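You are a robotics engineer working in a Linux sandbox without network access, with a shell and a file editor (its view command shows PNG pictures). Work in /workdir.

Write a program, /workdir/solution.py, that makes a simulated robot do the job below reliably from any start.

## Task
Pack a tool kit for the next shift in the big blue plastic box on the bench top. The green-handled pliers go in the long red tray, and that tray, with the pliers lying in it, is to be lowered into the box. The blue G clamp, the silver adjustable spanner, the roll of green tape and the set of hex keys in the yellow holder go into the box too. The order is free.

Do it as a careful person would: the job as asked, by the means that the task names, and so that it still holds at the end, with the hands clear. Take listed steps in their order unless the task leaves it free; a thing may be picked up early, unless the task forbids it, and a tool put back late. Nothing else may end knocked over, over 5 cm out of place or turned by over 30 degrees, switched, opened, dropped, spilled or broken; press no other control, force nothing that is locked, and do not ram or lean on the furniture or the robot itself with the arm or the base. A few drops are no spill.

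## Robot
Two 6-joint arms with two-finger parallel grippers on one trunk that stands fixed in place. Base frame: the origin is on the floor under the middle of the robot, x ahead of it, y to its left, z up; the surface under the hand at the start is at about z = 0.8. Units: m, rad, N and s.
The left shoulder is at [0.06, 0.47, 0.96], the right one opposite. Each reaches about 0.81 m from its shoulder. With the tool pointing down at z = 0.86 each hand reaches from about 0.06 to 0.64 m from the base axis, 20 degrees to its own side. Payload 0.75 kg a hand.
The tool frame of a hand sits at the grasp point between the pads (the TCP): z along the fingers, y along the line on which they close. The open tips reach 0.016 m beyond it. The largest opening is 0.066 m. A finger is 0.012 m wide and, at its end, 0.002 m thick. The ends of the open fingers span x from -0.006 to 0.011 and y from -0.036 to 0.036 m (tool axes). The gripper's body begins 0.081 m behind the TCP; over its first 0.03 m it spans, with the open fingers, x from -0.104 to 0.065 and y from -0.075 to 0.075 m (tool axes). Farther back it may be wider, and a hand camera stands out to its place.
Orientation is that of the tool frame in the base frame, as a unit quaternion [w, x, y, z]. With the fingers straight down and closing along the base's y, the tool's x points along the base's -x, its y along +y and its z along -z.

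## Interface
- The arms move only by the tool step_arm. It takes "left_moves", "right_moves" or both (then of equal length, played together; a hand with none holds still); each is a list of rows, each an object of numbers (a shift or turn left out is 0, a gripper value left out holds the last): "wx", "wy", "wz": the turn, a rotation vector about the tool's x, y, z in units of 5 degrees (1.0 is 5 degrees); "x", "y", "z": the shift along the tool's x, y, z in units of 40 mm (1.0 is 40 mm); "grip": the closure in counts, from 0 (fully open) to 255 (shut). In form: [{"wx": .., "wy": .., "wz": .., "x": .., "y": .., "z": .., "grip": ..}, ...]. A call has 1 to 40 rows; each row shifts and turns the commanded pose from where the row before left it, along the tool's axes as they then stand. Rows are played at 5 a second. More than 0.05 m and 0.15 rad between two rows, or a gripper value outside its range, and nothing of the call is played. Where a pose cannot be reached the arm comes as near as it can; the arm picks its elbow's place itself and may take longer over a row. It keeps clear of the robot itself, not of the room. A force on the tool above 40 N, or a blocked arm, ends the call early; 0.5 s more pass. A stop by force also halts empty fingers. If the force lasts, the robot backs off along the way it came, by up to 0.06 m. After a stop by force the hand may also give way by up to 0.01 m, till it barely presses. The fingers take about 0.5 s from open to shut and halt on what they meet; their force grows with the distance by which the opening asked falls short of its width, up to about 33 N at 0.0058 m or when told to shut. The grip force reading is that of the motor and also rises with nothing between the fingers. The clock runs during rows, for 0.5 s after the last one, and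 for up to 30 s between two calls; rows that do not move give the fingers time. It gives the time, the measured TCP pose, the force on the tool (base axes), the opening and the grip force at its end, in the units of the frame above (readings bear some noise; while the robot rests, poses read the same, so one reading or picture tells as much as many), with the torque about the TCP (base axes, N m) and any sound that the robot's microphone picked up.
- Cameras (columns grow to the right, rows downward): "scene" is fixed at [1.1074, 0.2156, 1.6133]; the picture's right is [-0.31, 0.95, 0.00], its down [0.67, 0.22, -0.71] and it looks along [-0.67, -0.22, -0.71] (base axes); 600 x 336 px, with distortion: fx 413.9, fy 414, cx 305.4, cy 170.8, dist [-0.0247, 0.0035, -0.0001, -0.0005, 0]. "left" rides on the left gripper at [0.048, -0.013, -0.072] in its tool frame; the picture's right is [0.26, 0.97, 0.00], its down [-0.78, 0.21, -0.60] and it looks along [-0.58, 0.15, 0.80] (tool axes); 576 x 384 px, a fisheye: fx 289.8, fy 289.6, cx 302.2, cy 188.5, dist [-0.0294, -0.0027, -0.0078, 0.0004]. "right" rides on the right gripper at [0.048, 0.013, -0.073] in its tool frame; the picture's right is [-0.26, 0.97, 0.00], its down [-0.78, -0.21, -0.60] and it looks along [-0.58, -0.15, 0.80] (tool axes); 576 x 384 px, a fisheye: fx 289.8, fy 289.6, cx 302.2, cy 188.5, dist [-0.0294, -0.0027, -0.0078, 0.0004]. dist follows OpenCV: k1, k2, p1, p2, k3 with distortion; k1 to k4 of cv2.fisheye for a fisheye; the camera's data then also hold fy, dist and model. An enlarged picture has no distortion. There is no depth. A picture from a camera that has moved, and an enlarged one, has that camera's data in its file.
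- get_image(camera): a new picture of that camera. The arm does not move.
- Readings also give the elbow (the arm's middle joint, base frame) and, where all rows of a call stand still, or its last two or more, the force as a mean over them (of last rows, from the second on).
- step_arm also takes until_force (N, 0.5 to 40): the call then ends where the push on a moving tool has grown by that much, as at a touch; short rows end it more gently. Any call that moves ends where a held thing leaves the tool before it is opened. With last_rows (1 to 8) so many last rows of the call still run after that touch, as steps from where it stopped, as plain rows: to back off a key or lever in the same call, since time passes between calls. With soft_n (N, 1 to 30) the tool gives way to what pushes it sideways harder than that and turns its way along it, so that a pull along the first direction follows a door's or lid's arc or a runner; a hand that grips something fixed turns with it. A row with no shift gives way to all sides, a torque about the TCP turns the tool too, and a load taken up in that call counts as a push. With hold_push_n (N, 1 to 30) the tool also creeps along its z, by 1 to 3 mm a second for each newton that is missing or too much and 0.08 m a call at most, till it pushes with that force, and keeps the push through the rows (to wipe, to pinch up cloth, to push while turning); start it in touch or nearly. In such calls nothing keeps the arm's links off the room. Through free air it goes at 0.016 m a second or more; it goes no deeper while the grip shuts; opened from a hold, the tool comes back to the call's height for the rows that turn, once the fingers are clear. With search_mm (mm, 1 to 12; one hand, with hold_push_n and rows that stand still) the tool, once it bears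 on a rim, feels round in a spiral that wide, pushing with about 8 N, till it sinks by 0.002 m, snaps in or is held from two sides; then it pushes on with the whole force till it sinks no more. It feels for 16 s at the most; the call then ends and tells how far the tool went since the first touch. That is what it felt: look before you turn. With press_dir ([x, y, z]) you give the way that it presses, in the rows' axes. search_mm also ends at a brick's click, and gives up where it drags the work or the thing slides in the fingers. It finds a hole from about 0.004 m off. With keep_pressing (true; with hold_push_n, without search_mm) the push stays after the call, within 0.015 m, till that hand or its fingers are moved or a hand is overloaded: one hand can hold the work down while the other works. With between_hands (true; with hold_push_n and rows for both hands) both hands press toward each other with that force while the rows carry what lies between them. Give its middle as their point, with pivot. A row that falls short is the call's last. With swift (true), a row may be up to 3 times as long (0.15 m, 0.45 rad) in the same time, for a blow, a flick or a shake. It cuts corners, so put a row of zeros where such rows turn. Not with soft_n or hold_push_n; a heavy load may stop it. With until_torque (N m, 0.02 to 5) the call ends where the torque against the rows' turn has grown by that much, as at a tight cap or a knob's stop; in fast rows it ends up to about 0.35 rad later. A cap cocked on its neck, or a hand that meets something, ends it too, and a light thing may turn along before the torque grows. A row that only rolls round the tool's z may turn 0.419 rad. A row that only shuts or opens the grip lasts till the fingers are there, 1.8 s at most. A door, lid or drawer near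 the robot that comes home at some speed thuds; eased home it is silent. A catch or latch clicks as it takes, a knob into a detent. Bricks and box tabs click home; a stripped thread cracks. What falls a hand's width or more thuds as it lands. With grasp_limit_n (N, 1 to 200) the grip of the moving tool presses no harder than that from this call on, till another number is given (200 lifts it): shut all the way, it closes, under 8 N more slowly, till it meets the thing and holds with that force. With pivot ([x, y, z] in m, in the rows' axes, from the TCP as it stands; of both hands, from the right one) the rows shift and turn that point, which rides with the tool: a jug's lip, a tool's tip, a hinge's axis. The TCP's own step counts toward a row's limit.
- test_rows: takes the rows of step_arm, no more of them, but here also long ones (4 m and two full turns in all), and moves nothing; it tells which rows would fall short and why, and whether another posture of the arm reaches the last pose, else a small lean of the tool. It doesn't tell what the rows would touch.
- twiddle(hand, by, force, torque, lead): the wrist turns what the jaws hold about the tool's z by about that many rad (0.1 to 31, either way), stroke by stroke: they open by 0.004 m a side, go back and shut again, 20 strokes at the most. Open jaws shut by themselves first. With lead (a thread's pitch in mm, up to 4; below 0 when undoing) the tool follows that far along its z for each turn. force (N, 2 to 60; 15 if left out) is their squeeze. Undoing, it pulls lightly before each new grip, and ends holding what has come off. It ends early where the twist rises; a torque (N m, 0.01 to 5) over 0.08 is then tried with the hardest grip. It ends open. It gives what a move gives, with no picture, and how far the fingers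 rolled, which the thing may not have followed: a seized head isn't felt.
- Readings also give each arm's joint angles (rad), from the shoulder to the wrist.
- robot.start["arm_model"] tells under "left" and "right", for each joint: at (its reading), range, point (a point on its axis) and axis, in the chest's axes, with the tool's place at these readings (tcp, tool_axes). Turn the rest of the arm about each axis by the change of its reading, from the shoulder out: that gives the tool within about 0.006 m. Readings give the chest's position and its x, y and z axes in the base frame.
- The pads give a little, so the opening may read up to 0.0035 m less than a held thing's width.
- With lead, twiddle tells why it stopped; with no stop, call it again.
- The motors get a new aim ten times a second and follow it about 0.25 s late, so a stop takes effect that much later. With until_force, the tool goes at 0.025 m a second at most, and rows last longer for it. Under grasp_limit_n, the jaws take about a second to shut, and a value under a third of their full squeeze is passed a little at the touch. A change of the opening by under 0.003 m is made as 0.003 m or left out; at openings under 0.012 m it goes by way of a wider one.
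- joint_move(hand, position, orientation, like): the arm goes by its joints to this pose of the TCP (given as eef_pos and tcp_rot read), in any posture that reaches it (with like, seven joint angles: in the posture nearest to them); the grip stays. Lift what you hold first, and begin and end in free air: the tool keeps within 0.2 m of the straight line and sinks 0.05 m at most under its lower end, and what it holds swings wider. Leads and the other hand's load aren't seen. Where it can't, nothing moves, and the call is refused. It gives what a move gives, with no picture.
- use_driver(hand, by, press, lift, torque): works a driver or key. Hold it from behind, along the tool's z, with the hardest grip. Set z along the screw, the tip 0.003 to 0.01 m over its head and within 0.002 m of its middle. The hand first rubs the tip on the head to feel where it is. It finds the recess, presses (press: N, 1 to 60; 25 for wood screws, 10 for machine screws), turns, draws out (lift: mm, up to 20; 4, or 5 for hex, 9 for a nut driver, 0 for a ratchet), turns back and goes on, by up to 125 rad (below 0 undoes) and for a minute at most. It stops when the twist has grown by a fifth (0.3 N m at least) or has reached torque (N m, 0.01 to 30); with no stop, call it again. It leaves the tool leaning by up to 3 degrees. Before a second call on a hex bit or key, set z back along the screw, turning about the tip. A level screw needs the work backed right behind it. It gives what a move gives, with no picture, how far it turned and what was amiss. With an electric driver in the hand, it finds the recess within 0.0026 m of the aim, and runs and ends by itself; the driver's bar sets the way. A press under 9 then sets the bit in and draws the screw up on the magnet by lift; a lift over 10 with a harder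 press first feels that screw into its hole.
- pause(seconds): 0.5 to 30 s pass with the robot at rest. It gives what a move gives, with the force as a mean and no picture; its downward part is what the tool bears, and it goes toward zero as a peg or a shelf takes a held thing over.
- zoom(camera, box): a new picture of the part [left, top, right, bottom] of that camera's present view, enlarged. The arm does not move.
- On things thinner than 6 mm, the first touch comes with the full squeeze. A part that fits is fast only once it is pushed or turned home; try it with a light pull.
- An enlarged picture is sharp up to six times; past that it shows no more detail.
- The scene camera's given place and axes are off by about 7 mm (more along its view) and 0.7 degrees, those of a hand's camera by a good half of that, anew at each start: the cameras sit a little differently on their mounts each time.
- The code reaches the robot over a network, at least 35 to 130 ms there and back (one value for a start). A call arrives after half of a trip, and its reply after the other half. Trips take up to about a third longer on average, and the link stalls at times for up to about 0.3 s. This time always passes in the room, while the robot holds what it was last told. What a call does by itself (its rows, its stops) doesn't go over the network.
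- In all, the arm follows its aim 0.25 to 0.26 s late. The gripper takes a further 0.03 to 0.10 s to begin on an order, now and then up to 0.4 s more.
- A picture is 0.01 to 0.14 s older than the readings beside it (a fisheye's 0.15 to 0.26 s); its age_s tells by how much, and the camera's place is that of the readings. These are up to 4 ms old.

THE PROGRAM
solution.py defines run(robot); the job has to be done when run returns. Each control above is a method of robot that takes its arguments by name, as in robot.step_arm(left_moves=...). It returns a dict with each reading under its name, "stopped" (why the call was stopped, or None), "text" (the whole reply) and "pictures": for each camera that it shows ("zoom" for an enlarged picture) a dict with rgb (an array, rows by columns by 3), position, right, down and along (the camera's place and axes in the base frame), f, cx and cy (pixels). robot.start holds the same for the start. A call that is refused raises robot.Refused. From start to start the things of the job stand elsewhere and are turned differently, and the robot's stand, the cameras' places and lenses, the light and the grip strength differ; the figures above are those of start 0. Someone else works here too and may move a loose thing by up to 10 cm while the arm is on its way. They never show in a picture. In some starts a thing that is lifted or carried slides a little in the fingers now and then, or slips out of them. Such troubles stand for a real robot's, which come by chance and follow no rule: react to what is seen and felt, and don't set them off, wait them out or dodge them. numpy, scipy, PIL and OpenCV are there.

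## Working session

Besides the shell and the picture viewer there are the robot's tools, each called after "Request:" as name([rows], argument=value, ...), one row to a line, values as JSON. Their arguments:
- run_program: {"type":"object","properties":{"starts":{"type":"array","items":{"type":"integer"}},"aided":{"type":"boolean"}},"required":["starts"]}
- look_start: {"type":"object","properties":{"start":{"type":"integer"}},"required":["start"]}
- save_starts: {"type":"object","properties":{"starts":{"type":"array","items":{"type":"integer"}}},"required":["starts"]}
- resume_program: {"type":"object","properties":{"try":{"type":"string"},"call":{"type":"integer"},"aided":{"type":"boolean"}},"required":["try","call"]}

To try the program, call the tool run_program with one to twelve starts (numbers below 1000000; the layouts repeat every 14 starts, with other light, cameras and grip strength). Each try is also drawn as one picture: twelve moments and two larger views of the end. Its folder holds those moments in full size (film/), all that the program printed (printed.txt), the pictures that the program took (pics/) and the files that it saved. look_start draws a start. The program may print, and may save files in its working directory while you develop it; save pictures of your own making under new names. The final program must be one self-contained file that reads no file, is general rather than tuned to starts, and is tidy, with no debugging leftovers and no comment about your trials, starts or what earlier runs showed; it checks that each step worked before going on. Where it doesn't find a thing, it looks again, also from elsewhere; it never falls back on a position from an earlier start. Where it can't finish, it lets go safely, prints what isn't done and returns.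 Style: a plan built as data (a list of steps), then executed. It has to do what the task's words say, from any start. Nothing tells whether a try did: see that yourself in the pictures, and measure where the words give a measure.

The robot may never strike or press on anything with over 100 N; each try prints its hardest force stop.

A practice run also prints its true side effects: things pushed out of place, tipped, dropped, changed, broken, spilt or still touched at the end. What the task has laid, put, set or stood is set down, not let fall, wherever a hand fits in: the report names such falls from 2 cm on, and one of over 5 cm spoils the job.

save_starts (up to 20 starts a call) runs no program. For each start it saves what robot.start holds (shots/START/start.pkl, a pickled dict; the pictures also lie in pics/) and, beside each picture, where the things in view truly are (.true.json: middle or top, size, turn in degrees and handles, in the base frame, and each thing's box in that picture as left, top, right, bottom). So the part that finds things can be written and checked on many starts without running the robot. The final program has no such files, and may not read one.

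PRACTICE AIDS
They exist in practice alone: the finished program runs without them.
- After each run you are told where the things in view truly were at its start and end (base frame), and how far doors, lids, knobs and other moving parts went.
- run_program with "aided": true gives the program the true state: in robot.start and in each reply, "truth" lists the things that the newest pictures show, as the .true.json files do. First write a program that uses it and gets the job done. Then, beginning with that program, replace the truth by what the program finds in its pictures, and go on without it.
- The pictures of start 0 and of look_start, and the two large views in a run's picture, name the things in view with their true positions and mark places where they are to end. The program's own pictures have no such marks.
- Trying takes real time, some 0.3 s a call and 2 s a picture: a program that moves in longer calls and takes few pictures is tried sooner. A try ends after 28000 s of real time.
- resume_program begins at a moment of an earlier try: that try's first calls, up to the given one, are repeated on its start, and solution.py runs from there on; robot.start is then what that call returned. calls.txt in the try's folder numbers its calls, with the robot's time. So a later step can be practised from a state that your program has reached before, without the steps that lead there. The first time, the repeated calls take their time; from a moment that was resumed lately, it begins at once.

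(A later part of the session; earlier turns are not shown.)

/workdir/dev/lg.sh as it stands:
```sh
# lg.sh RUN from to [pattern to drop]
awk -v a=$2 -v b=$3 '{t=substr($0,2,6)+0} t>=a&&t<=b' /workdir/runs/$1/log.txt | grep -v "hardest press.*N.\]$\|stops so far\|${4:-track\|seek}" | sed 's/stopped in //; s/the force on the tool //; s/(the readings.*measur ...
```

Request:
resume_program(try="038_start106", call=382, aided=true)

```text
start 106: the program ran to its end; ended at 605 s after 32 calls; force stops 0; side effects: adjustable spanner was dropped, not set down; adjustable spanner was let fall 15 cm into its place; picture: runs/041_start106/film.png
truly, at the start (base frame, m): pliers middle [0.401, 0.509, 0.808], turned 180.0 degrees; pin tray middle [0.435, 0.329, 0.812], turned -91.0 degrees; parts tote middle [0.45, -0.01, 0.86], turned -99.0 degrees; g clamp middle [0.547, -0.285, 0.813], turned 157.0 degrees; adjustable spanner middle [0.541, -0.437, 0.808], turned 177.0 degrees; insulating tape middle [0.754, -0.375, 0.809], turned -130.0 degrees; hex key set middle [0.65, 0.38, 0.814], turned -34.0 degrees
truly, at the end (base frame, m): pliers middle [0.493, 0.092, 0.816], turned 172.0 degrees; pin tray middle [0.48, 0.086, 0.816], turned -8.0 degrees; parts tote middle [0.45, -0.009, 0.86], turned -99.0 degrees; g clamp middle [0.331, -0.014, 0.817], turned -98.0 degrees; adjustable spanner middle [0.502, -0.21, 0.808], turned -178.0 degrees; insulating tape middle [0.583, -0.028, 0.813], turned -97.0 degrees; hex key set middle [0.458, 0.003, 0.818], turned -24.0 degrees
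the spanner cannot be reached
```

```bash
cd /workdir/dev; r=$(ls ../runs | grep start106 | tail -1); echo $r; sh lg.sh $r 589 9999 "track [bthcp]\|seek" | awk '/PICK spanner/{n++} n<1' | cut -c1-250
```

```text
041_start106
[ 589.5]    #24 r3 F [2 2 5] w 0.0 -> (474.7 -210.4 830.7 | 0.0 -27.9 yaw 60.6) miss [-0.3  0.4  1. ] 0.3 L416 b0.4/-12.5
[ 590.6]    #25 r3 F [-2 -1  7] w 0.0 -> (474.7 -210.4 828.6 | 0.0 -27.9 yaw 60.6) miss [-0.4 -0.3  0.3] 0.3 L416 b-1.5/-14.4
[ 591.8]    #26 r3 F [ 3  0 10] w 0.0 -> (474.7 -210.4 825.6 | 0.0 -27.9 yaw 60.6) miss [1.9 0.2 3.1] 0.7 L415 b-4.0/-16.9
[ 591.8]   FLOOR dz -1.1 b -4.0
[ 596.0]    #27 r18 F [ 9 14  9] w 0.0 -> (451.6 -284.0 821.7 | 0.0 -27.9 yaw 61.1) miss [ 5.9 17.2 -5.2] 3.5 L369 b-3.0/-16.4
[ 599.2]    #28 r13 F [-2  0 -9] w 0.0 -> (457.5 -266.8 978.0 | -1.6 -30.9 yaw 62.2) miss [ 0.  -6.2 -2.9] 0.8 L411 b12.4/-1.0
[ 600.8]    #29 r2 F [ 0  0 -8] w 65.5 grip 0 gf 0.1
[ 600.8] FIND spanner cpu 7
[ 603.4]    #30 r10 F [-15  -6  -8] w 65.5 -> (418.5 -306.0 993.0 | 0.0 0.0 yaw 24.6) miss [ 0.1  1.3 -0. ] 0.3 L460 b0.1/-13.0
[ 604.4]   v7 right track spanner 0.29/1.00 FAIL (473.0 -281.0 799.8 | 0.1 -0.1 yaw -178.9) err [-29.  -71.   -0.2] yaw -0.9
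[ 604.4]   v7 adopt spanner (495.0 -212.1 800.0 | 0.0 -0.0 yaw -179.1) err [-7.  -2.1 -0. ] yaw -1.1
[ 604.4] TROUBLE the spanner cannot be reached
```

```bash
cd /workdir/dev; ls; wc -l p1.py p2.py p3.py; cat mk.sh; cat /workdir/solution.py
```

```text
__pycache__
a.txt
b.txt
b0.py
b1.py
b2.py
b3.py
b4.py
b4_clamp.pkl
b4_spanner.pkl
b5.py
b6.py
bench_clamp.pkl
bench_spanner.pkl
c1.py
c2.py
c3.py
c4.py
c5.py
c6.py
c7.py
c8.py
c9.py
cams.pkl
devlog.py
ed.py
err.pkl
exp1.py
exp2.py
h1.py
h2.py
h3.py
h4.py
h5.py
h6.py
h7.py
hex.pkl
index.pkl
j1.py
j2.py
j3.py
j4.py
j5.py
kin.py
lg.sh
load.py
m0.png
m1.png
m2.png
main.py
main_020.py
mc.py
mk.sh
mont.py
p1.bak
p1.py
p2.bak
p2.py
p3.bak
p3.py
pl.sh
pl_a.txt
pl_b.txt
plan.py
plan2.py
probe1.py
q1.py
q2.py
q3.py
q4.py
q5.py
q6.py
q7.py
q8.py
q9.py
r1.py
rect.py
resume.py
s1.py
sm.sh
spn.pkl
t.png
t0.png
t1.png
t1.py
t2.png
t3.png
t4.png
t7.png
tile.py
tr.sh
v1.py
v2.py
v3.py
v4.py
v5.py
variants.py
vis.py
w1.py
w10.py
w2.py
w2a.txt
w2b.txt
w3.py
w4.py
w5.py
w6.py
w7.py
w8.py
w9.py
x1.py
x2.py
x3.py
x4.pkl
x4.py
y1.py
y2.py
y3.py
y4.py
y5.py
zooms.pkl
  593 p1.py
  702 p2.py
  540 p3.py
 1835 total
cd /workdir/dev; cat p1.py p2.py p3.py > main.py; python -c "import devlog"
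cat > ../solution.py <<'X'
import sys; sys.path.insert(0,'/workdir/dev')
from devlog import run
X
import sys; sys.path.insert(0,'/workdir/dev')
from resume import *
def run(robot):
    job=rebuild(robot,'038_start106',999,106,['pliers','tray','clamp','hex keys','tape'])
    try: job.perform(PLAN[2])
    except Trouble as t: print(t); job.recover()
    devlog.flush()
```

```bash
cd /workdir/dev; cat p1.py
```

```text
"""Pack the tool kit into the blue box.

The things are found by matching their outlines in the pictures.  One Kalman
filter holds where they lie together with the errors of the scene camera and of
both arms, so every look with a hand camera also corrects that arm.  Grips and
places in the box are chosen together, for reach and for clearance.  The job is
the list PLAN at the end; each step is checked, and repeated if it did not hold.

Poses are 4 x 4 matrices in the base frame.  The hand frame is the tool frame
turned upright: it is the identity with the fingers down, closing along y.
"""
import functools
import itertools
from contextlib import suppress
from dataclasses import dataclass, field, replace

import cv2
import numpy as np
from numpy.linalg import inv, norm
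from scipy import ndimage
from scipy.spatial.transform import Rotation

MM = 0.001
DEG = np.pi / 180
BENCH = 0.8                                 # height of the bench top
WORK_AREA = ((0.17, 0.92), (-0.70, 0.78))   # x and y range in which things are sought
SIDES = ("left", "right")
CERTAIN, SURE, LIKELY = 0.88, 0.7, 0.5      # scores of a match


# ---------------------------------------------------------------- geometry

def turn(vector):
    return Rotation.from_rotvec(vector).as_matrix()


def frame(rotation=np.eye(3), at=(0, 0, 0)):
    pose = np.eye(4)
    pose[:3, :3], pose[:3, 3] = rotation, at
    return pose


def shift(x=0.0, y=0.0, z=0.0):
    return frame(at=(x, y, z))


def flat(x, y, yaw, z=0.0):
    return frame(turn([0, 0, yaw]), (x, y, z))


def twist(vector):
    return frame(turn(vector[3:]), vector[:3])


def untwist(pose):
    return np.r_[pose[:3, 3], Rotation.from_matrix(pose[:3, :3]).as_rotvec()]


def apply(pose, points):
    return np.asarray(points) @ pose[:3, :3].T + pose[:3, 3]


def yaw_of(pose):
    """The turn about the vertical that is left when the lean is taken out."""
    return np.arctan2(pose[..., 1, 0] - pose[..., 0, 1], pose[..., 0, 0] + pose[..., 1, 1])


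def wrap(angle, period=2 * np.pi):
    return (angle + period / 2) % period - period / 2


def ramp(value, low, high):
    return np.clip((value - low) / (high - low), 0, 1)


def spread(*deviations):
    """The covariance of three shifts (mm) and three turns (degrees)."""
    return np.diag((np.array(deviations) * np.repeat([MM, DEG], 3)) ** 2)


def nudge(pose, by):
    """The pose shifted, and turned about its own origin, along the base's axes."""
    return frame(by[:3, :3] @ pose[:3, :3], pose[:3, 3] + by[:3, 3])


HEADINGS = np.arange(0, 360, 15) * DEG
DIRECTIONS = np.c_[np.cos(HEADINGS), np.sin(HEADINGS)]
QUARTER = len(HEADINGS) // 4


def extents(points):
    """How far the points reach toward each of the HEADINGS."""
    return (points[:, :2] @ DIRECTIONS.T).max(0)


# ---------------------------------------------------------------- shapes (convex parts, in mm)

def block(xs, ys, zs):
    return np.array(list(itertools.product(xs, ys, zs)), float)


def prism(corners, zs):
    return np.array([(x, y, z) for x, y in corners for z in zs], float)


def rounded(length, width, radius, zs, at=(0, 0), steps=5):
    angles = np.concatenate([np.linspace(0, 90, steps) + 90 * k for k in range(4)]) * DEG
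    centres = np.repeat([[1, 1], [-1, 1], [-1, -1], [1, -1]], steps, 0)
    centres = centres * [length / 2 - radius, width / 2 - radius] + at
    return prism(centres + radius * np.c_[np.cos(angles), np.sin(angles)], zs)


def drum(xs, y, z, radius):
    angles = np.arange(0, 360, 22.5) * DEG
    return np.array([(x, y + radius * np.cos(a), z + radius * np.sin(a)) for x in xs for a in angles])


def tube(nodes):
    """Parts along nodes of (x, y, z, level radius, upright radius)."""
    k = np.arange(60) + 0.5
    z, around = 1 - k / 30, k * np.pi * (3 - 5 ** 0.5)
    ball = 1.025 * np.c_[np.sqrt(1 - z * z) * np.cos(around), np.sqrt(1 - z * z) * np.sin(around), z]
    balls = [np.array(node[:3]) + ball * (node[3], node[3], node[4]) for node in nodes]
    return [np.vstack(pair) for pair in zip(balls, balls[1:])]


def bend(x, y, radius, start):
    return [(x + radius * np.cos(a), y + radius * np.sin(a)) for a in (start - np.arange(0, 91, 30)) * DEG]


def mirrored(parts):
    return [part * [1, -1, 1] for part in parts]


def both_sides(parts):
    return parts + mirrored(parts)


def metres(parts):
    return [part * MM for part in parts]


def walk(loop, step):
    """Evenly spaced points round a closed polygon, and its direction at each."""
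    sides = np.roll(loop, -1, 0) - loop
    lengths = norm(sides, axis=1) + 1e-12
    ends = np.r_[0, np.cumsum(lengths)]
    along = np.arange(min(step, ends[-1]) / 2, ends[-1], step)
    k = np.searchsorted(ends, along) - 1
    ways = sides[k] / lengths[k, None]
    return loop[k] + ways * (along - ends[k])[:, None], ways


def hull(points, seen_as=None):
    plane = points[:, :2] if seen_as is None else seen_as
    return points[cv2.convexHull(plane.astype(np.float32), returnPoints=False).ravel()]


def outline(parts, eye, step, masks=()):
    """Points on the silhouette of the parts as seen from an eye above them, outside the masks, and its direction."""
    def cast(points):
        return (points[:, :2] - eye[:2]) / np.maximum(eye[2] - points[:, 2:], MM)

    loops = [hull(part, cast(part)) for part in (*parts, *masks)]
    walks = [walk(loop, step) for loop in loops[:len(parts)]]
    owner = np.concatenate([np.full(len(w[0]), k) for k, w in enumerate(walks)])
    points, ways = (np.vstack(column) for column in zip(*walks))
    along = cast(points + ways * 1e-4) - cast(points)
    along /= norm(along, axis=1, keepdims=True) + 1e-15
    outside = cast(points) + along[:, ::-1] * [1, -1] * 0.4 * MM / max(eye[2], 0.03)
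    keep = np.ones(len(points), bool)
    for k, loop in enumerate(loops):
        corners = cast(loop)
        sides = np.roll(corners, -1, 0) - corners
        cross = sides[:, 0] * (outside[:, 1:] - corners[:, 1]) - sides[:, 1] * (outside[:, :1] - corners[:, 0])
        keep &= ~((cross >= 0).all(1) & (owner != k))
    return points[keep], ways[keep]


@dataclass(frozen=True)
class Grip:
    """A place to take a thing by: the pinch point and the hand's yaw in the thing's frame."""
    x: float
    y: float
    yaw: float
    width: float            # of the thing between the fingers
    opening: float          # of the fingers on the way down
    tip_height: float       # of the fingertips over what the thing lies on
    cost: float = 0.0
    pitch: float = 40.0     # largest lean about the closing line, degrees
    roll: float = 8.0       # largest lean across it, degrees
    lean: float = 0.0       # the lean across it that holds best, from which the roll is counted, degrees
    wobble: float = 5.0     # by how much the thing may roll in the fingers, degrees
    firm: bool = True       # or a makeshift, for where no firm grip can be had

    @property
    def snug(self):
        """The opening with which the fingers go the last bit down."""
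        return min(self.opening, self.width + 0.008 + (self.roll + abs(self.lean)) / 3000)


@dataclass(eq=False)
class Shape:
    """A thing as it lies in one way; its origin is under its middle."""
    colour: str
    seen: list                                      # the parts that have this colour
    bare: list = field(default_factory=list)        # its other parts
    holes: list = field(default_factory=list)       # loops that bound the colour from within
    mixed: list = field(default_factory=list)       # parts of many colours, against which it has no clear edge
    grips: list = field(default_factory=list)
    spots: list = field(default_factory=list)       # where shut fingertips can bear on it or in it, to slide it
    period: float = 2 * np.pi                       # of its symmetry about the vertical
    hollow: tuple = None                            # inner length, width and floor height
    glossy: bool = False                            # then its edges tell little of its distance and tilt
    sure: float = SURE                              # the score of a match that shows it
    shut: "Shape" = None                            # what a squeeze makes of it, if it lies open
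    cover_cost: float = 14.0                        # of laying another thing partly on it

    def __post_init__(self):
        self.parts = self.seen + self.bare + self.mixed
        self.corners = np.vstack(self.parts)
        self.height = self.corners[:, 2].max()
        self.extents = extents(self.corners)
        self.radius = self.extents.max()
        self.contours = {}
        self.prisms = [(extents(part), part[:, 2].max()) for part in self.parts]

    def inset(self, points):
        """How far points lie within the inner walls of a hollow shape."""
        return (np.array(self.hollow[:2]) / 2 - np.abs(points[..., :2])).min(-1)

    def distance(self, points, from_within=False):
        """How near the points come to the shape, or from within to the walls of a hollow one."""
        if from_within:
            return np.maximum(self.inset(points), points[:, 2] - self.height).min()
        along = points[:, :2] @ DIRECTIONS.T
        return min(np.maximum((along - sides).max(1), points[:, 2] - top).min() for sides, top in self.prisms)

    def hides(self, points, eye):
        """Which points the walls of a hollow shape hide from an eye."""
        share = np.clip((self.height - points[..., 2]) / np.maximum(eye[2] - points[..., 2], MM), 0, 1)
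        ray = np.array([points + (eye - points) * share[..., None] * part for part in (0.25, 0.5, 0.75, 1)])
        blocked = (np.abs(ray[..., :2]) < self.extents[[0, QUARTER]] + 2 * MM).all(-1).any(0)
        return np.where(self.inset(points) > -2 * MM, self.inset(ray[-1]) < 0, blocked & (share > 0))

    def contour(self, eye, step):
        pieces = [outline(self.seen, eye, step, self.mixed)] + [walk(hole[::-1], step) for hole in self.holes]
        return (np.vstack(column) for column in zip(*pieces))

    def rough_contour(self, eye, step):
        """The contour for an eye near this one, kept for reuse."""
        height = 2.0 ** (np.round(2 * np.log2(eye[2])) / 2)
        key = (*(np.round(3 * eye[:2] / eye[2]) / 3 * height), height)
        if key not in self.contours:
            self.contours[key] = tuple(self.contour(np.array(key), step))
        return self.contours[key]

    def turned_over(self):
        return replace(self, seen=mirrored(self.seen), bare=mirrored(self.bare),
                       holes=[hole[::-1] for hole in mirrored(self.holes)],
                       grips=[replace(grip, y=-grip.y, yaw=-grip.yaw, lean=-grip.lean) for grip in self.grips])


BOX = Shape(
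    "blue", metres([rounded(311, 411, 20, (115, 120)), rounded(298.5, 398.5, 14, (3, 115))]),
    period=np.pi, hollow=(0.290, 0.390, 0.005))

TRAY = Shape(
    "red", metres([rounded(229.5, 64.7, 10, (3, 24.3))]),
    spots=[(x, 0, 0.003) for x in (0, 0.095, -0.095)], period=np.pi, hollow=(0.225, 0.060, 0.003), cover_cost=40.0)


def pliers(angle, **details):
    """The pliers, opened by so many degrees."""
    handle = tube([(x, y, 8.5, r, 1.25 * r) for x, y, r in (
        (-80, 20.5, 6.5), (-60, 21, 6.5), (-40, 21, 6.5), (-15, 18.5, 6.8), (9, 14.8, 8.2))])
    steel = [prism([(16, 0), (16, 18), (36, 11.5), (36, 0)], (3, 14)),
             prism([(36, 0), (36, -11.5), (68, -12), (87, -5), (87, 0)], (2, 15))]
    swing = shift(x=45) @ flat(0, 0, -angle / 2 * DEG) @ shift(x=-45)
    seen, bare = (metres(both_sides([apply(swing, part) for part in parts])) for parts in (handle, steel))
    return Shape("green", seen, bare, spots=[(0.046, 0, 0.015)], **details)


PLIERS = pliers(0, grips=[
    Grip(0.010, 0, 0, 0.047, 0.066, 0.003, pitch=25, roll=0),
    Grip(0.010, 0, 0, 0.047, 0.056, 0.003, 2.0, pitch=25, roll=0),
    Grip(0.030, 0, 0, 0.032, 0.040, 0.004, 12.0, pitch=25, roll=0)])

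OPEN_PLIERS = [pliers(angle, shut=PLIERS, grips=[Grip(0.026 + angle / 5000, 0, 0, 0.033, 0.066, 0.003)])
               for angle in range(6, 43, 4)]

CLAMP = Shape(
    "violet",
    metres(tube([(x, y, 11.7 - 0.048 * y, 10.5, 9.8) for x, y in
                 [(-36, -12)] + bend(-11, 14, 25, 180) + bend(62, 14, 25, 90) + [(87, -12)]])
           + [drum((-47, -25), -20.5, 12.5, 12), drum((74, 82), -20.5, 12.5, 11.5)]),
    bare=metres([drum((-97, 18), -20.5, 12.5, 5.5), drum((18, 27), -20.5, 12.5, 11),
                 block((-92, -86), (-50, 10), (10, 16))]),
    grips=[Grip(0.014, 0.039, 0, 0.021, 0.046, 0.001, roll=0, lean=8, wobble=15),
           Grip(0.014, 0.039, 0, 0.021, 0.046, 0.001, 8.0, roll=0, wobble=15),
           Grip(-0.036, 0.006, 90 * DEG, 0.021, 0.050, 0.001, 3.0, wobble=15, firm=False)],
    spots=[(0.04, 0, 0)], sure=0.6)

SPANNER = Shape(
    "steel",
    metres([np.vstack([rounded(19.3, 19.3, 9.6, (7, 10), at=(-95.4, 1)), block((8,), (-7.6, 9.6), (7, 10))]),
            prism([(7, -7.6), (7, 9.6), (38, 14), (44, -13)], (8, 10)),
            prism([(35, 6), (39.5, 21), (45.5, 25.5), (70.5, 28), (74, 0), (64, -24), (50.5, -18), (43, -13)],
                  (11, 14)),
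            prism([(70, 28), (83.5, 24.5), (95.5, 15), (103, 0), (72, 9)], (13, 14)),
            prism([(71.5, -3), (97, -13), (85.5, -24), (75.5, -27.5), (63.5, -24)], (13, 14))]),
    bare=metres([block((45, 70), (-15, 22), (0, 11))]),
    holes=metres([rounded(11, 11, 5.5, (10,), at=(-95, 1)),
                  prism([(64, -8.7), (69.6, 10.2), (55, 14.6), (49.2, -4.2)], (14,))]),
    grips=[Grip(0.006, 0.001, 0, 0.021, 0.052, 0.001, roll=0, wobble=1),
           Grip(0.006, 0.001, 0, 0.021, 0.042, 0.001, 3.0, wobble=1, firm=False)],
    spots=[(0.02, 0, 0.010), (-0.02, 0, 0.010)], glossy=True, sure=0.6, cover_cost=10.0)

TAPE = Shape(
    "green", metres([rounded(62, 62, 31, (1, 19), steps=9)]),
    holes=metres([rounded(41, 41, 20.5, (19,), steps=9)]), spots=[(0, 0, 0)], period=0.0,
    grips=[Grip(0.024 * np.cos(a), 0.024 * np.sin(a), a + 90 * DEG, 0.0135, 0.038, 0.002, pitch=44)
           for a in np.arange(0, 360, 30) * DEG])

HEX_KEYS = Shape(
    "yellow", metres(both_sides([block((-51.7, 51.7), (13.3, 18), (3, 27.3))])),
    mixed=metres([block((-50, 50), (-13.3, 13.3), (2, 23))]),
    spots=[(x, 0, 0.023) for x in (0, 0.035, -0.035)], period=np.pi,
    grips=[Grip(x, 0, skew * DEG, 0.036, 0.066, 0.002, (x / 0.025) ** 2 + abs(skew) / 6, pitch=44, roll=roll, firm=firm)
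           for x, roll, firm in ((0, 16, True), (0.022, 16, True), (-0.022, 16, True),
                                 (0.038, 24, False), (-0.038, 24, False)) for skew in (0, 10, -10)])

HEX_KEYS_ON_SIDE = Shape(
    "yellow", metres([block((-52, 52), (-14, 14), (1, 36))]),
    spots=[(0, 0, 0.036)], period=np.pi, grips=[Grip(0, 0, 0, 0.028, 0.060, 0.002, roll=24)])

SHAPES = {
    "box": [BOX],
    "tray": [TRAY],
    "pliers": [PLIERS, *OPEN_PLIERS],
    "clamp": [CLAMP, CLAMP.turned_over()],
    "spanner": [SPANNER, SPANNER.turned_over()],
    "tape": [TAPE],
    "hex keys": [HEX_KEYS, HEX_KEYS_ON_SIDE],
}
WEIGHTS = {"tray": 3.0, "pliers": 2.1, "clamp": 5.0, "spanner": 2.6, "tape": 0.5, "hex keys": 2.6}      # as carried, N

TIP = 0.016                 # the fingertips' depth under the TCP
FULL_OPENING = 0.066


def finger_wedges(opening):
    """The straight lower parts of both fingers, in the hand frame."""
    wedge = np.vstack([block((-8.0, 1.85), (0.07, 1.87), (-16,)),
                       block((-21.2,), (4.5, 30.7), (50,)), block((25.2,), (6.4, 18), (50,))])
    return both_sides([wedge * MM + [0, opening / 2, 0]])


def finger_blocks(opening):
    """Two blocks for each finger that cover all of it, in the hand frame."""
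    lower = np.vstack([block((-8, 2), (0, 2), (-16,)), block((-21, 23), (3, 26), (40,))])
    knuckle = block((-31, 31), (3, 27), (38, 68))
    return both_sides([part * MM + [0, opening / 2, 0] for part in (lower, knuckle)])


HAND_BLOCKS = metres([
    block((-20, 25), (-75, 75), (66, 86)),          # rail
    block((-33, 38), (-75, 75), (86, 112)),         # its plate
    block((-66, -33), (-28, 28), (56, 90)),         # hand camera
    block((38, 116), (-25, 25), (95, 155)),         # bracket
    block((-32, 38), (-40, 40), (112, 215))])       # wrist


# ---------------------------------------------------------------- pictures

def sample(image, pixels, outside=np.nan):
    grid = pixels.astype(np.float32).reshape(-1, pixels.shape[-2], 2)
    values = cv2.remap(image, grid[..., 0], grid[..., 1], cv2.INTER_LINEAR,
                       borderMode=cv2.BORDER_CONSTANT, borderValue=outside)
    return values.reshape(pixels.shape[:-1] + image.shape[2:])


class View:
    """One picture, white-balanced, with its lens and a mask of what it cannot show."""

    def __init__(self, picture, white=None):
        self.picture = picture
        self.f = picture["f"]
        axes = np.c_[picture["right"], picture["down"], picture["along"]]
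        self.stated = frame(Rotation.from_matrix(axes).as_matrix(), picture["position"])
        rgb = cv2.GaussianBlur(picture["rgb"].astype(np.float32), (0, 0), 0.7)
        high, low = rgb.max(2), rgb.min(2)
        grey = (high - low < 0.25 * high) & (high > 60) & (high < 240)
        if white is None:
            white = np.median(rgb[grey], 0) if grey.sum() > 2000 else np.full(3, 140.0)
        self.white = white
        self.rgb = rgb * (white.mean() / white).astype(np.float32)
        self.blind = np.zeros(high.shape, np.float32)
        if picture.get("model") == "fisheye":
            rows, columns = np.indices(high.shape)
            self.blind[np.hypot(columns - picture["cx"], rows - picture["cy"]) > 1.0 * self.f] = 1
        self.maps = {}

    def pixels(self, points):
        """Where points, given in the camera's frame, show in the picture."""
        x, y, z = np.moveaxis(points, -1, 0)
        model, k = self.picture.get("model"), self.picture.get("dist")
        if model == "fisheye":
            across = np.hypot(x, y) + 1e-12
            angle = np.minimum(np.arctan2(across, z), 1.45)
            gain = angle * np.polyval([k[3], k[2], k[1], k[0], 1], angle ** 2) / across
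            u, v = x * gain, y * gain
        else:
            u, v = x / np.maximum(z, MM), y / np.maximum(z, MM)
            if k is not None:
                r2 = np.minimum(u * u + v * v, 2)
                gain = np.polyval([k[4], k[1], k[0], 1], r2)
                u, v = (u * gain + 2 * k[2] * u * v + k[3] * (r2 + 2 * u * u),
                        v * gain + 2 * k[3] * u * v + k[2] * (r2 + 2 * v * v))
        return np.stack([self.picture["cx"] + self.f * u,
                         self.picture["cy"] + self.picture.get("fy", self.f) * v], -1)

    def silhouette(self, parts, pose):
        """A mask of what these parts hide; pose is theirs in the camera's frame."""
        mask = np.zeros(self.blind.shape, np.uint8)
        for part in parts:
            points, _ = outline([part], inv(pose)[:3, 3], 2 * MM)
            if len(points) > 2:
                cv2.fillPoly(mask, [self.pixels(apply(pose, points)).round().astype(np.int32)], 1)
        return mask

    def cover(self, parts, pose):
        """Mark as blind what these parts hide, with a margin."""
        self.blind = np.maximum(self.blind, cv2.dilate(self.silhouette(parts, pose), np.ones((9, 9), np.uint8)))

    def colour(self, name):
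        """How much each pixel has of the named colour; an edge of it is a step of about 1."""
        if name not in self.maps:
            r, g, b = cv2.split(self.rgb)
            high = self.rgb.max(2)
            scale = high + 15
            rules = {
                "green": lambda: ramp((g - np.maximum(r, b)) / scale, 0.06, 0.26),
                "red": lambda: ramp((r - np.maximum(g, b)) / scale, 0.15, 0.45) * (1 - ramp(g / (r + 1), 0.55, 0.7)),
                "yellow": lambda: (ramp((np.minimum(r, 1.25 * g) - b) / self.white.mean(), 0.14, 0.36)
                                   * ramp(g / (r + 1), 0.5, 0.65)),
                "blue": lambda: ramp((b - r) / scale, 0.10, 0.36),
                "violet": lambda: ramp((b - r) / scale, 0.10, 0.36) * 2 * ramp((b - g) / (abs(b - r) + 1), 0.52, 0.76),
                "black": lambda: 1 - ramp(high / self.white.mean(), 0.25, 0.6),
                "steel": lambda: 3 * np.log(self.rgb.min(2) + 15),
            }
            self.maps[name] = rules[name]().astype(np.float32)
        return self.maps[name]

    def edges(self, colour, pose, points, ways, reach):
        """Seek the colour's edge across a contour, up to reach pixels away.

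        Gives for each point the edge's distance outward, whether one was found, whether the
        point is in view, and by how many pixels it moves outward for a shift in its own frame.
        """
        at = self.pixels(apply(pose, points))
        moves = np.stack([self.pixels(apply(pose, points + axis * 1e-5)) - at for axis in np.eye(3)], 1) / 1e-5
        along = np.einsum("ni,nij->nj", ways, moves)
        out = along[:, ::-1] * [-1, 1] / (norm(along, axis=1, keepdims=True) + 1e-12)
        span = 2 if reach < 8 else 3
        steps = np.arange(-reach - span, reach + span + 1)
        line = at[:, None] + out[:, None] * steps[:, None]
        values = sample(self.colour(colour), line)
        values[~(sample(self.blind, line) < 0.5)] = np.nan
        count = 2 * reach + 1
        fall = sum(values[:, span - k:][:, :count] - values[:, span + k:][:, :count]
                   for k in range(1, span + 1)) / span
        in_view = np.isfinite(fall[:, reach])
        fall, steps = np.nan_to_num(fall), steps[span:-span]
        if colour == "steel":
            fall = np.maximum(fall, -0.6 * fall)
        best = np.argmax(np.minimum(fall, 1.2) * (1 - 0.5 * (steps / (reach + 1)) ** 2), 1)
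        found = in_view & (fall[np.arange(len(at)), best] > 0.3)
        fine = steps[best, None] + np.arange(-3, 3.1, 0.5)
        rgb = sample(self.rgb, at[:, None] + out[:, None] * fine[..., None], 0)
        contrast = rgb[:, 1:2] - rgb[:, -2:-1]
        if colour == "steel":
            contrast = rgb[:, 4:5] - rgb[:, -5:-4]
        elif colour != "black":
            contrast -= contrast.mean(2, keepdims=True)
        slope = ((rgb[:, :-2] - rgb[:, 2:]) * contrast).sum(2)
        slope = np.maximum(slope - 0.6 * slope.max(1, keepdims=True), 0) + 1e-9
        distance = (slope * fine[:, 1:-1]).sum(1) / slope.sum(1)
        return distance, found, in_view, np.einsum("nij,nj->ni", moves, out)


@dataclass
class Match:
    """A shape fitted into a picture."""
    pose: np.ndarray            # in the camera's frame
    noise: np.ndarray           # covariance of what the edges alone say, as a twist of that pose
    offset: np.ndarray          # the twist that they still ask for
    support: float              # share of the contour in view that lies on an edge
    in_view: float              # share of the contour that is in view

    @property
    def score(self):
        return self.support * min(self.in_view / 0.6, 1) ** 0.7


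def fit(view, colour, contour, pose, covariance, reach, hidden=None, pivot=np.eye(4)):
    """Move a contour onto the picture's edges; covariance says how far it may shift and turn about pivot."""
    start, stiffness = pose, inv(covariance)
    for reach in [r for r in (40, 30, 22, 16, 11, 8, 6) if r <= reach] + [5, 4, 3, 3]:
        eye = inv(pose)[:3, 3]
        points, ways = contour(eye, max(1.5 * MM, 3 * norm(eye) / view.f))
        distance, found, in_view, gain = view.edges(colour, pose, points, ways, reach)
        if hidden is not None:
            in_view &= ~hidden(apply(pose, points))
        found &= in_view
        gain = gain @ pivot[:3, :3]
        jacobian = np.c_[gain, np.cross(apply(inv(pivot), points), gain)]
        weight = found / (1 + (3 * distance / reach) ** 2) / 1.5 ** 2
        information, pull = jacobian.T @ (jacobian * weight[:, None]), jacobian.T @ (weight * distance)
        step = np.linalg.solve(information + stiffness, pull + stiffness @ untwist(inv(pose @ pivot) @ start @ pivot))
        pose = pose @ pivot @ twist(step) @ inv(pivot)
    slack = max(1.5, 1.2 * MM * view.f / norm(eye))
    support = (found & (np.abs(distance) < slack)).sum() / max(in_view.sum(), 1)
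    noise = inv(information + np.eye(6))
    return Match(pose, noise, noise @ (pull - information @ step), support, in_view.mean())


def candidates(view, camera, shape, level, area, hidden):
    """Likely poses of a shape lying at this level, from a top view of the area."""
    cell = np.clip(shape.radius / 45, 1.5 * MM, 5 * MM)
    height = level + shape.height / 2
    border = shape.radius + 0.1
    xs, ys = (np.arange(low - border, high + border, cell) for low, high in area)
    ground = np.stack([*np.meshgrid(xs, ys), np.full((len(ys), len(xs)), height)], -1)
    in_camera = apply(inv(camera), ground)
    pixels = view.pixels(in_camera)
    usable = sample(view.blind, pixels) < 0.5
    if hidden is not None:
        usable &= ~hidden(in_camera)
    top = np.where(usable, sample(view.colour(shape.colour), pixels), np.float32(np.nan))
    gx, gy = (np.nan_to_num(cv2.Sobel(top, cv2.CV_32F, *order)) / 8 for order in ((1, 0), (0, 1)))
    size = np.hypot(gx, gy) + 1e-6
    gx, gy, strength = gx / size, gy / size, ramp(size, 0.02, 0.12)
    if shape.colour == "steel":
        high = view.rgb.max(2)
        grey = ((high - view.rgb.min(2) < 0.2 * high) & (high > 0.5 * view.white.mean())).astype(np.float32)
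        strength *= cv2.dilate(sample(grey, pixels, 0), np.ones((3, 3)))
        gx, gy, cue = gx * gx - gy * gy, 2 * gx * gy, strength * ramp(size, 0.05, 0.4)
    else:
        cue = np.nan_to_num(top)
    edge_field = cv2.GaussianBlur(np.dstack([gx, gy]) * strength[..., None], (0, 0), 1.3)
    cue = cv2.GaussianBlur(cue, (0, 0), shape.radius / cell / 4)
    cue -= 0.7 * cv2.blur(cue, (2 * int(1.3 * shape.radius / cell) + 1,) * 2)
    inner = (np.abs(xs - xs.mean()) < np.ptp(area[0]) / 2 + 0.04) & \
            (np.abs(ys - ys.mean()) < np.ptp(area[1]) / 2 + 0.04)[:, None]
    cue = cue * inner
    peaks = np.argwhere((cue == ndimage.maximum_filter(cue, int(shape.radius / cell))) & (cue > 0.03))
    peaks = peaks[np.argsort(-cue[tuple(peaks.T)])][:10]
    yaws = np.arange(0, shape.period, max(5 * DEG, 0.011 / shape.radius)) if shape.period else [0.0]
    half = int((shape.radius + shape.height) / cell) + 2
    window = half + int(0.85 * shape.radius / cell)
    edge_field = np.pad(edge_field, ((window, window), (window, window), (0, 0)))
    results = []
    for row, column in peaks:
        patch = edge_field[row:row + 2 * window + 1, column:column + 2 * window + 1]
        eye = camera[:3, 3] - ground[row, column]
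        scored = []
        for yaw in yaws:
            lying = flat(0, 0, yaw, -shape.height / 2)
            points, ways = shape.rough_contour(apply(inv(lying), eye), 1.5 * cell)
            near, far = (apply(lying, p) for p in (points, points + ways * 1e-4))
            near, far = (eye[:2] + (p[:, :2] - eye[:2]) * eye[2] / (eye[2] - p[:, 2:]) for p in (near, far))
            inward = np.arctan2(*(far - near).T[::-1]) + np.pi / 2
            inward *= 2 if shape.colour == "steel" else 1
            template = np.zeros((2 * half + 1, 2 * half + 1, 2), np.float32)
            u, v = np.clip((near / cell).round().astype(int) + half, 0, 2 * half).T
            template[v, u] = np.c_[np.cos(inward), np.sin(inward)] / len(u)
            _, score, _, (u, v) = cv2.minMaxLoc(cv2.matchTemplate(patch, template, cv2.TM_CCORR))
            x, y = ground[row, column, :2] + (np.array([u, v]) + half - window) * cell
            scored.append((score, flat(x, y, yaw, level)))
        results += sorted(scored, key=lambda item: -item[0])[:2]
    return [pose for score, pose in sorted(results, key=lambda item: -item[0])[:6] if score > 0.06]


def calibrate_mount(view, mount, opening):
    """The hand camera's true pose in the hand frame, from where it sees the fingers."""
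    def contour(eye, _):
        points, ways = outline(finger_wedges(opening), eye, MM)
        straight = points[:, 2] < np.where(points[:, 0] < -0.004, 0.022, 0.042)
        return points[straight], ways[straight]

    match = fit(view, "black", contour, inv(mount), spread(3.5, 3.5, 3.5, 0.25, 0.25, 0.25), 40, pivot=mount)
    return inv(match.pose)
```

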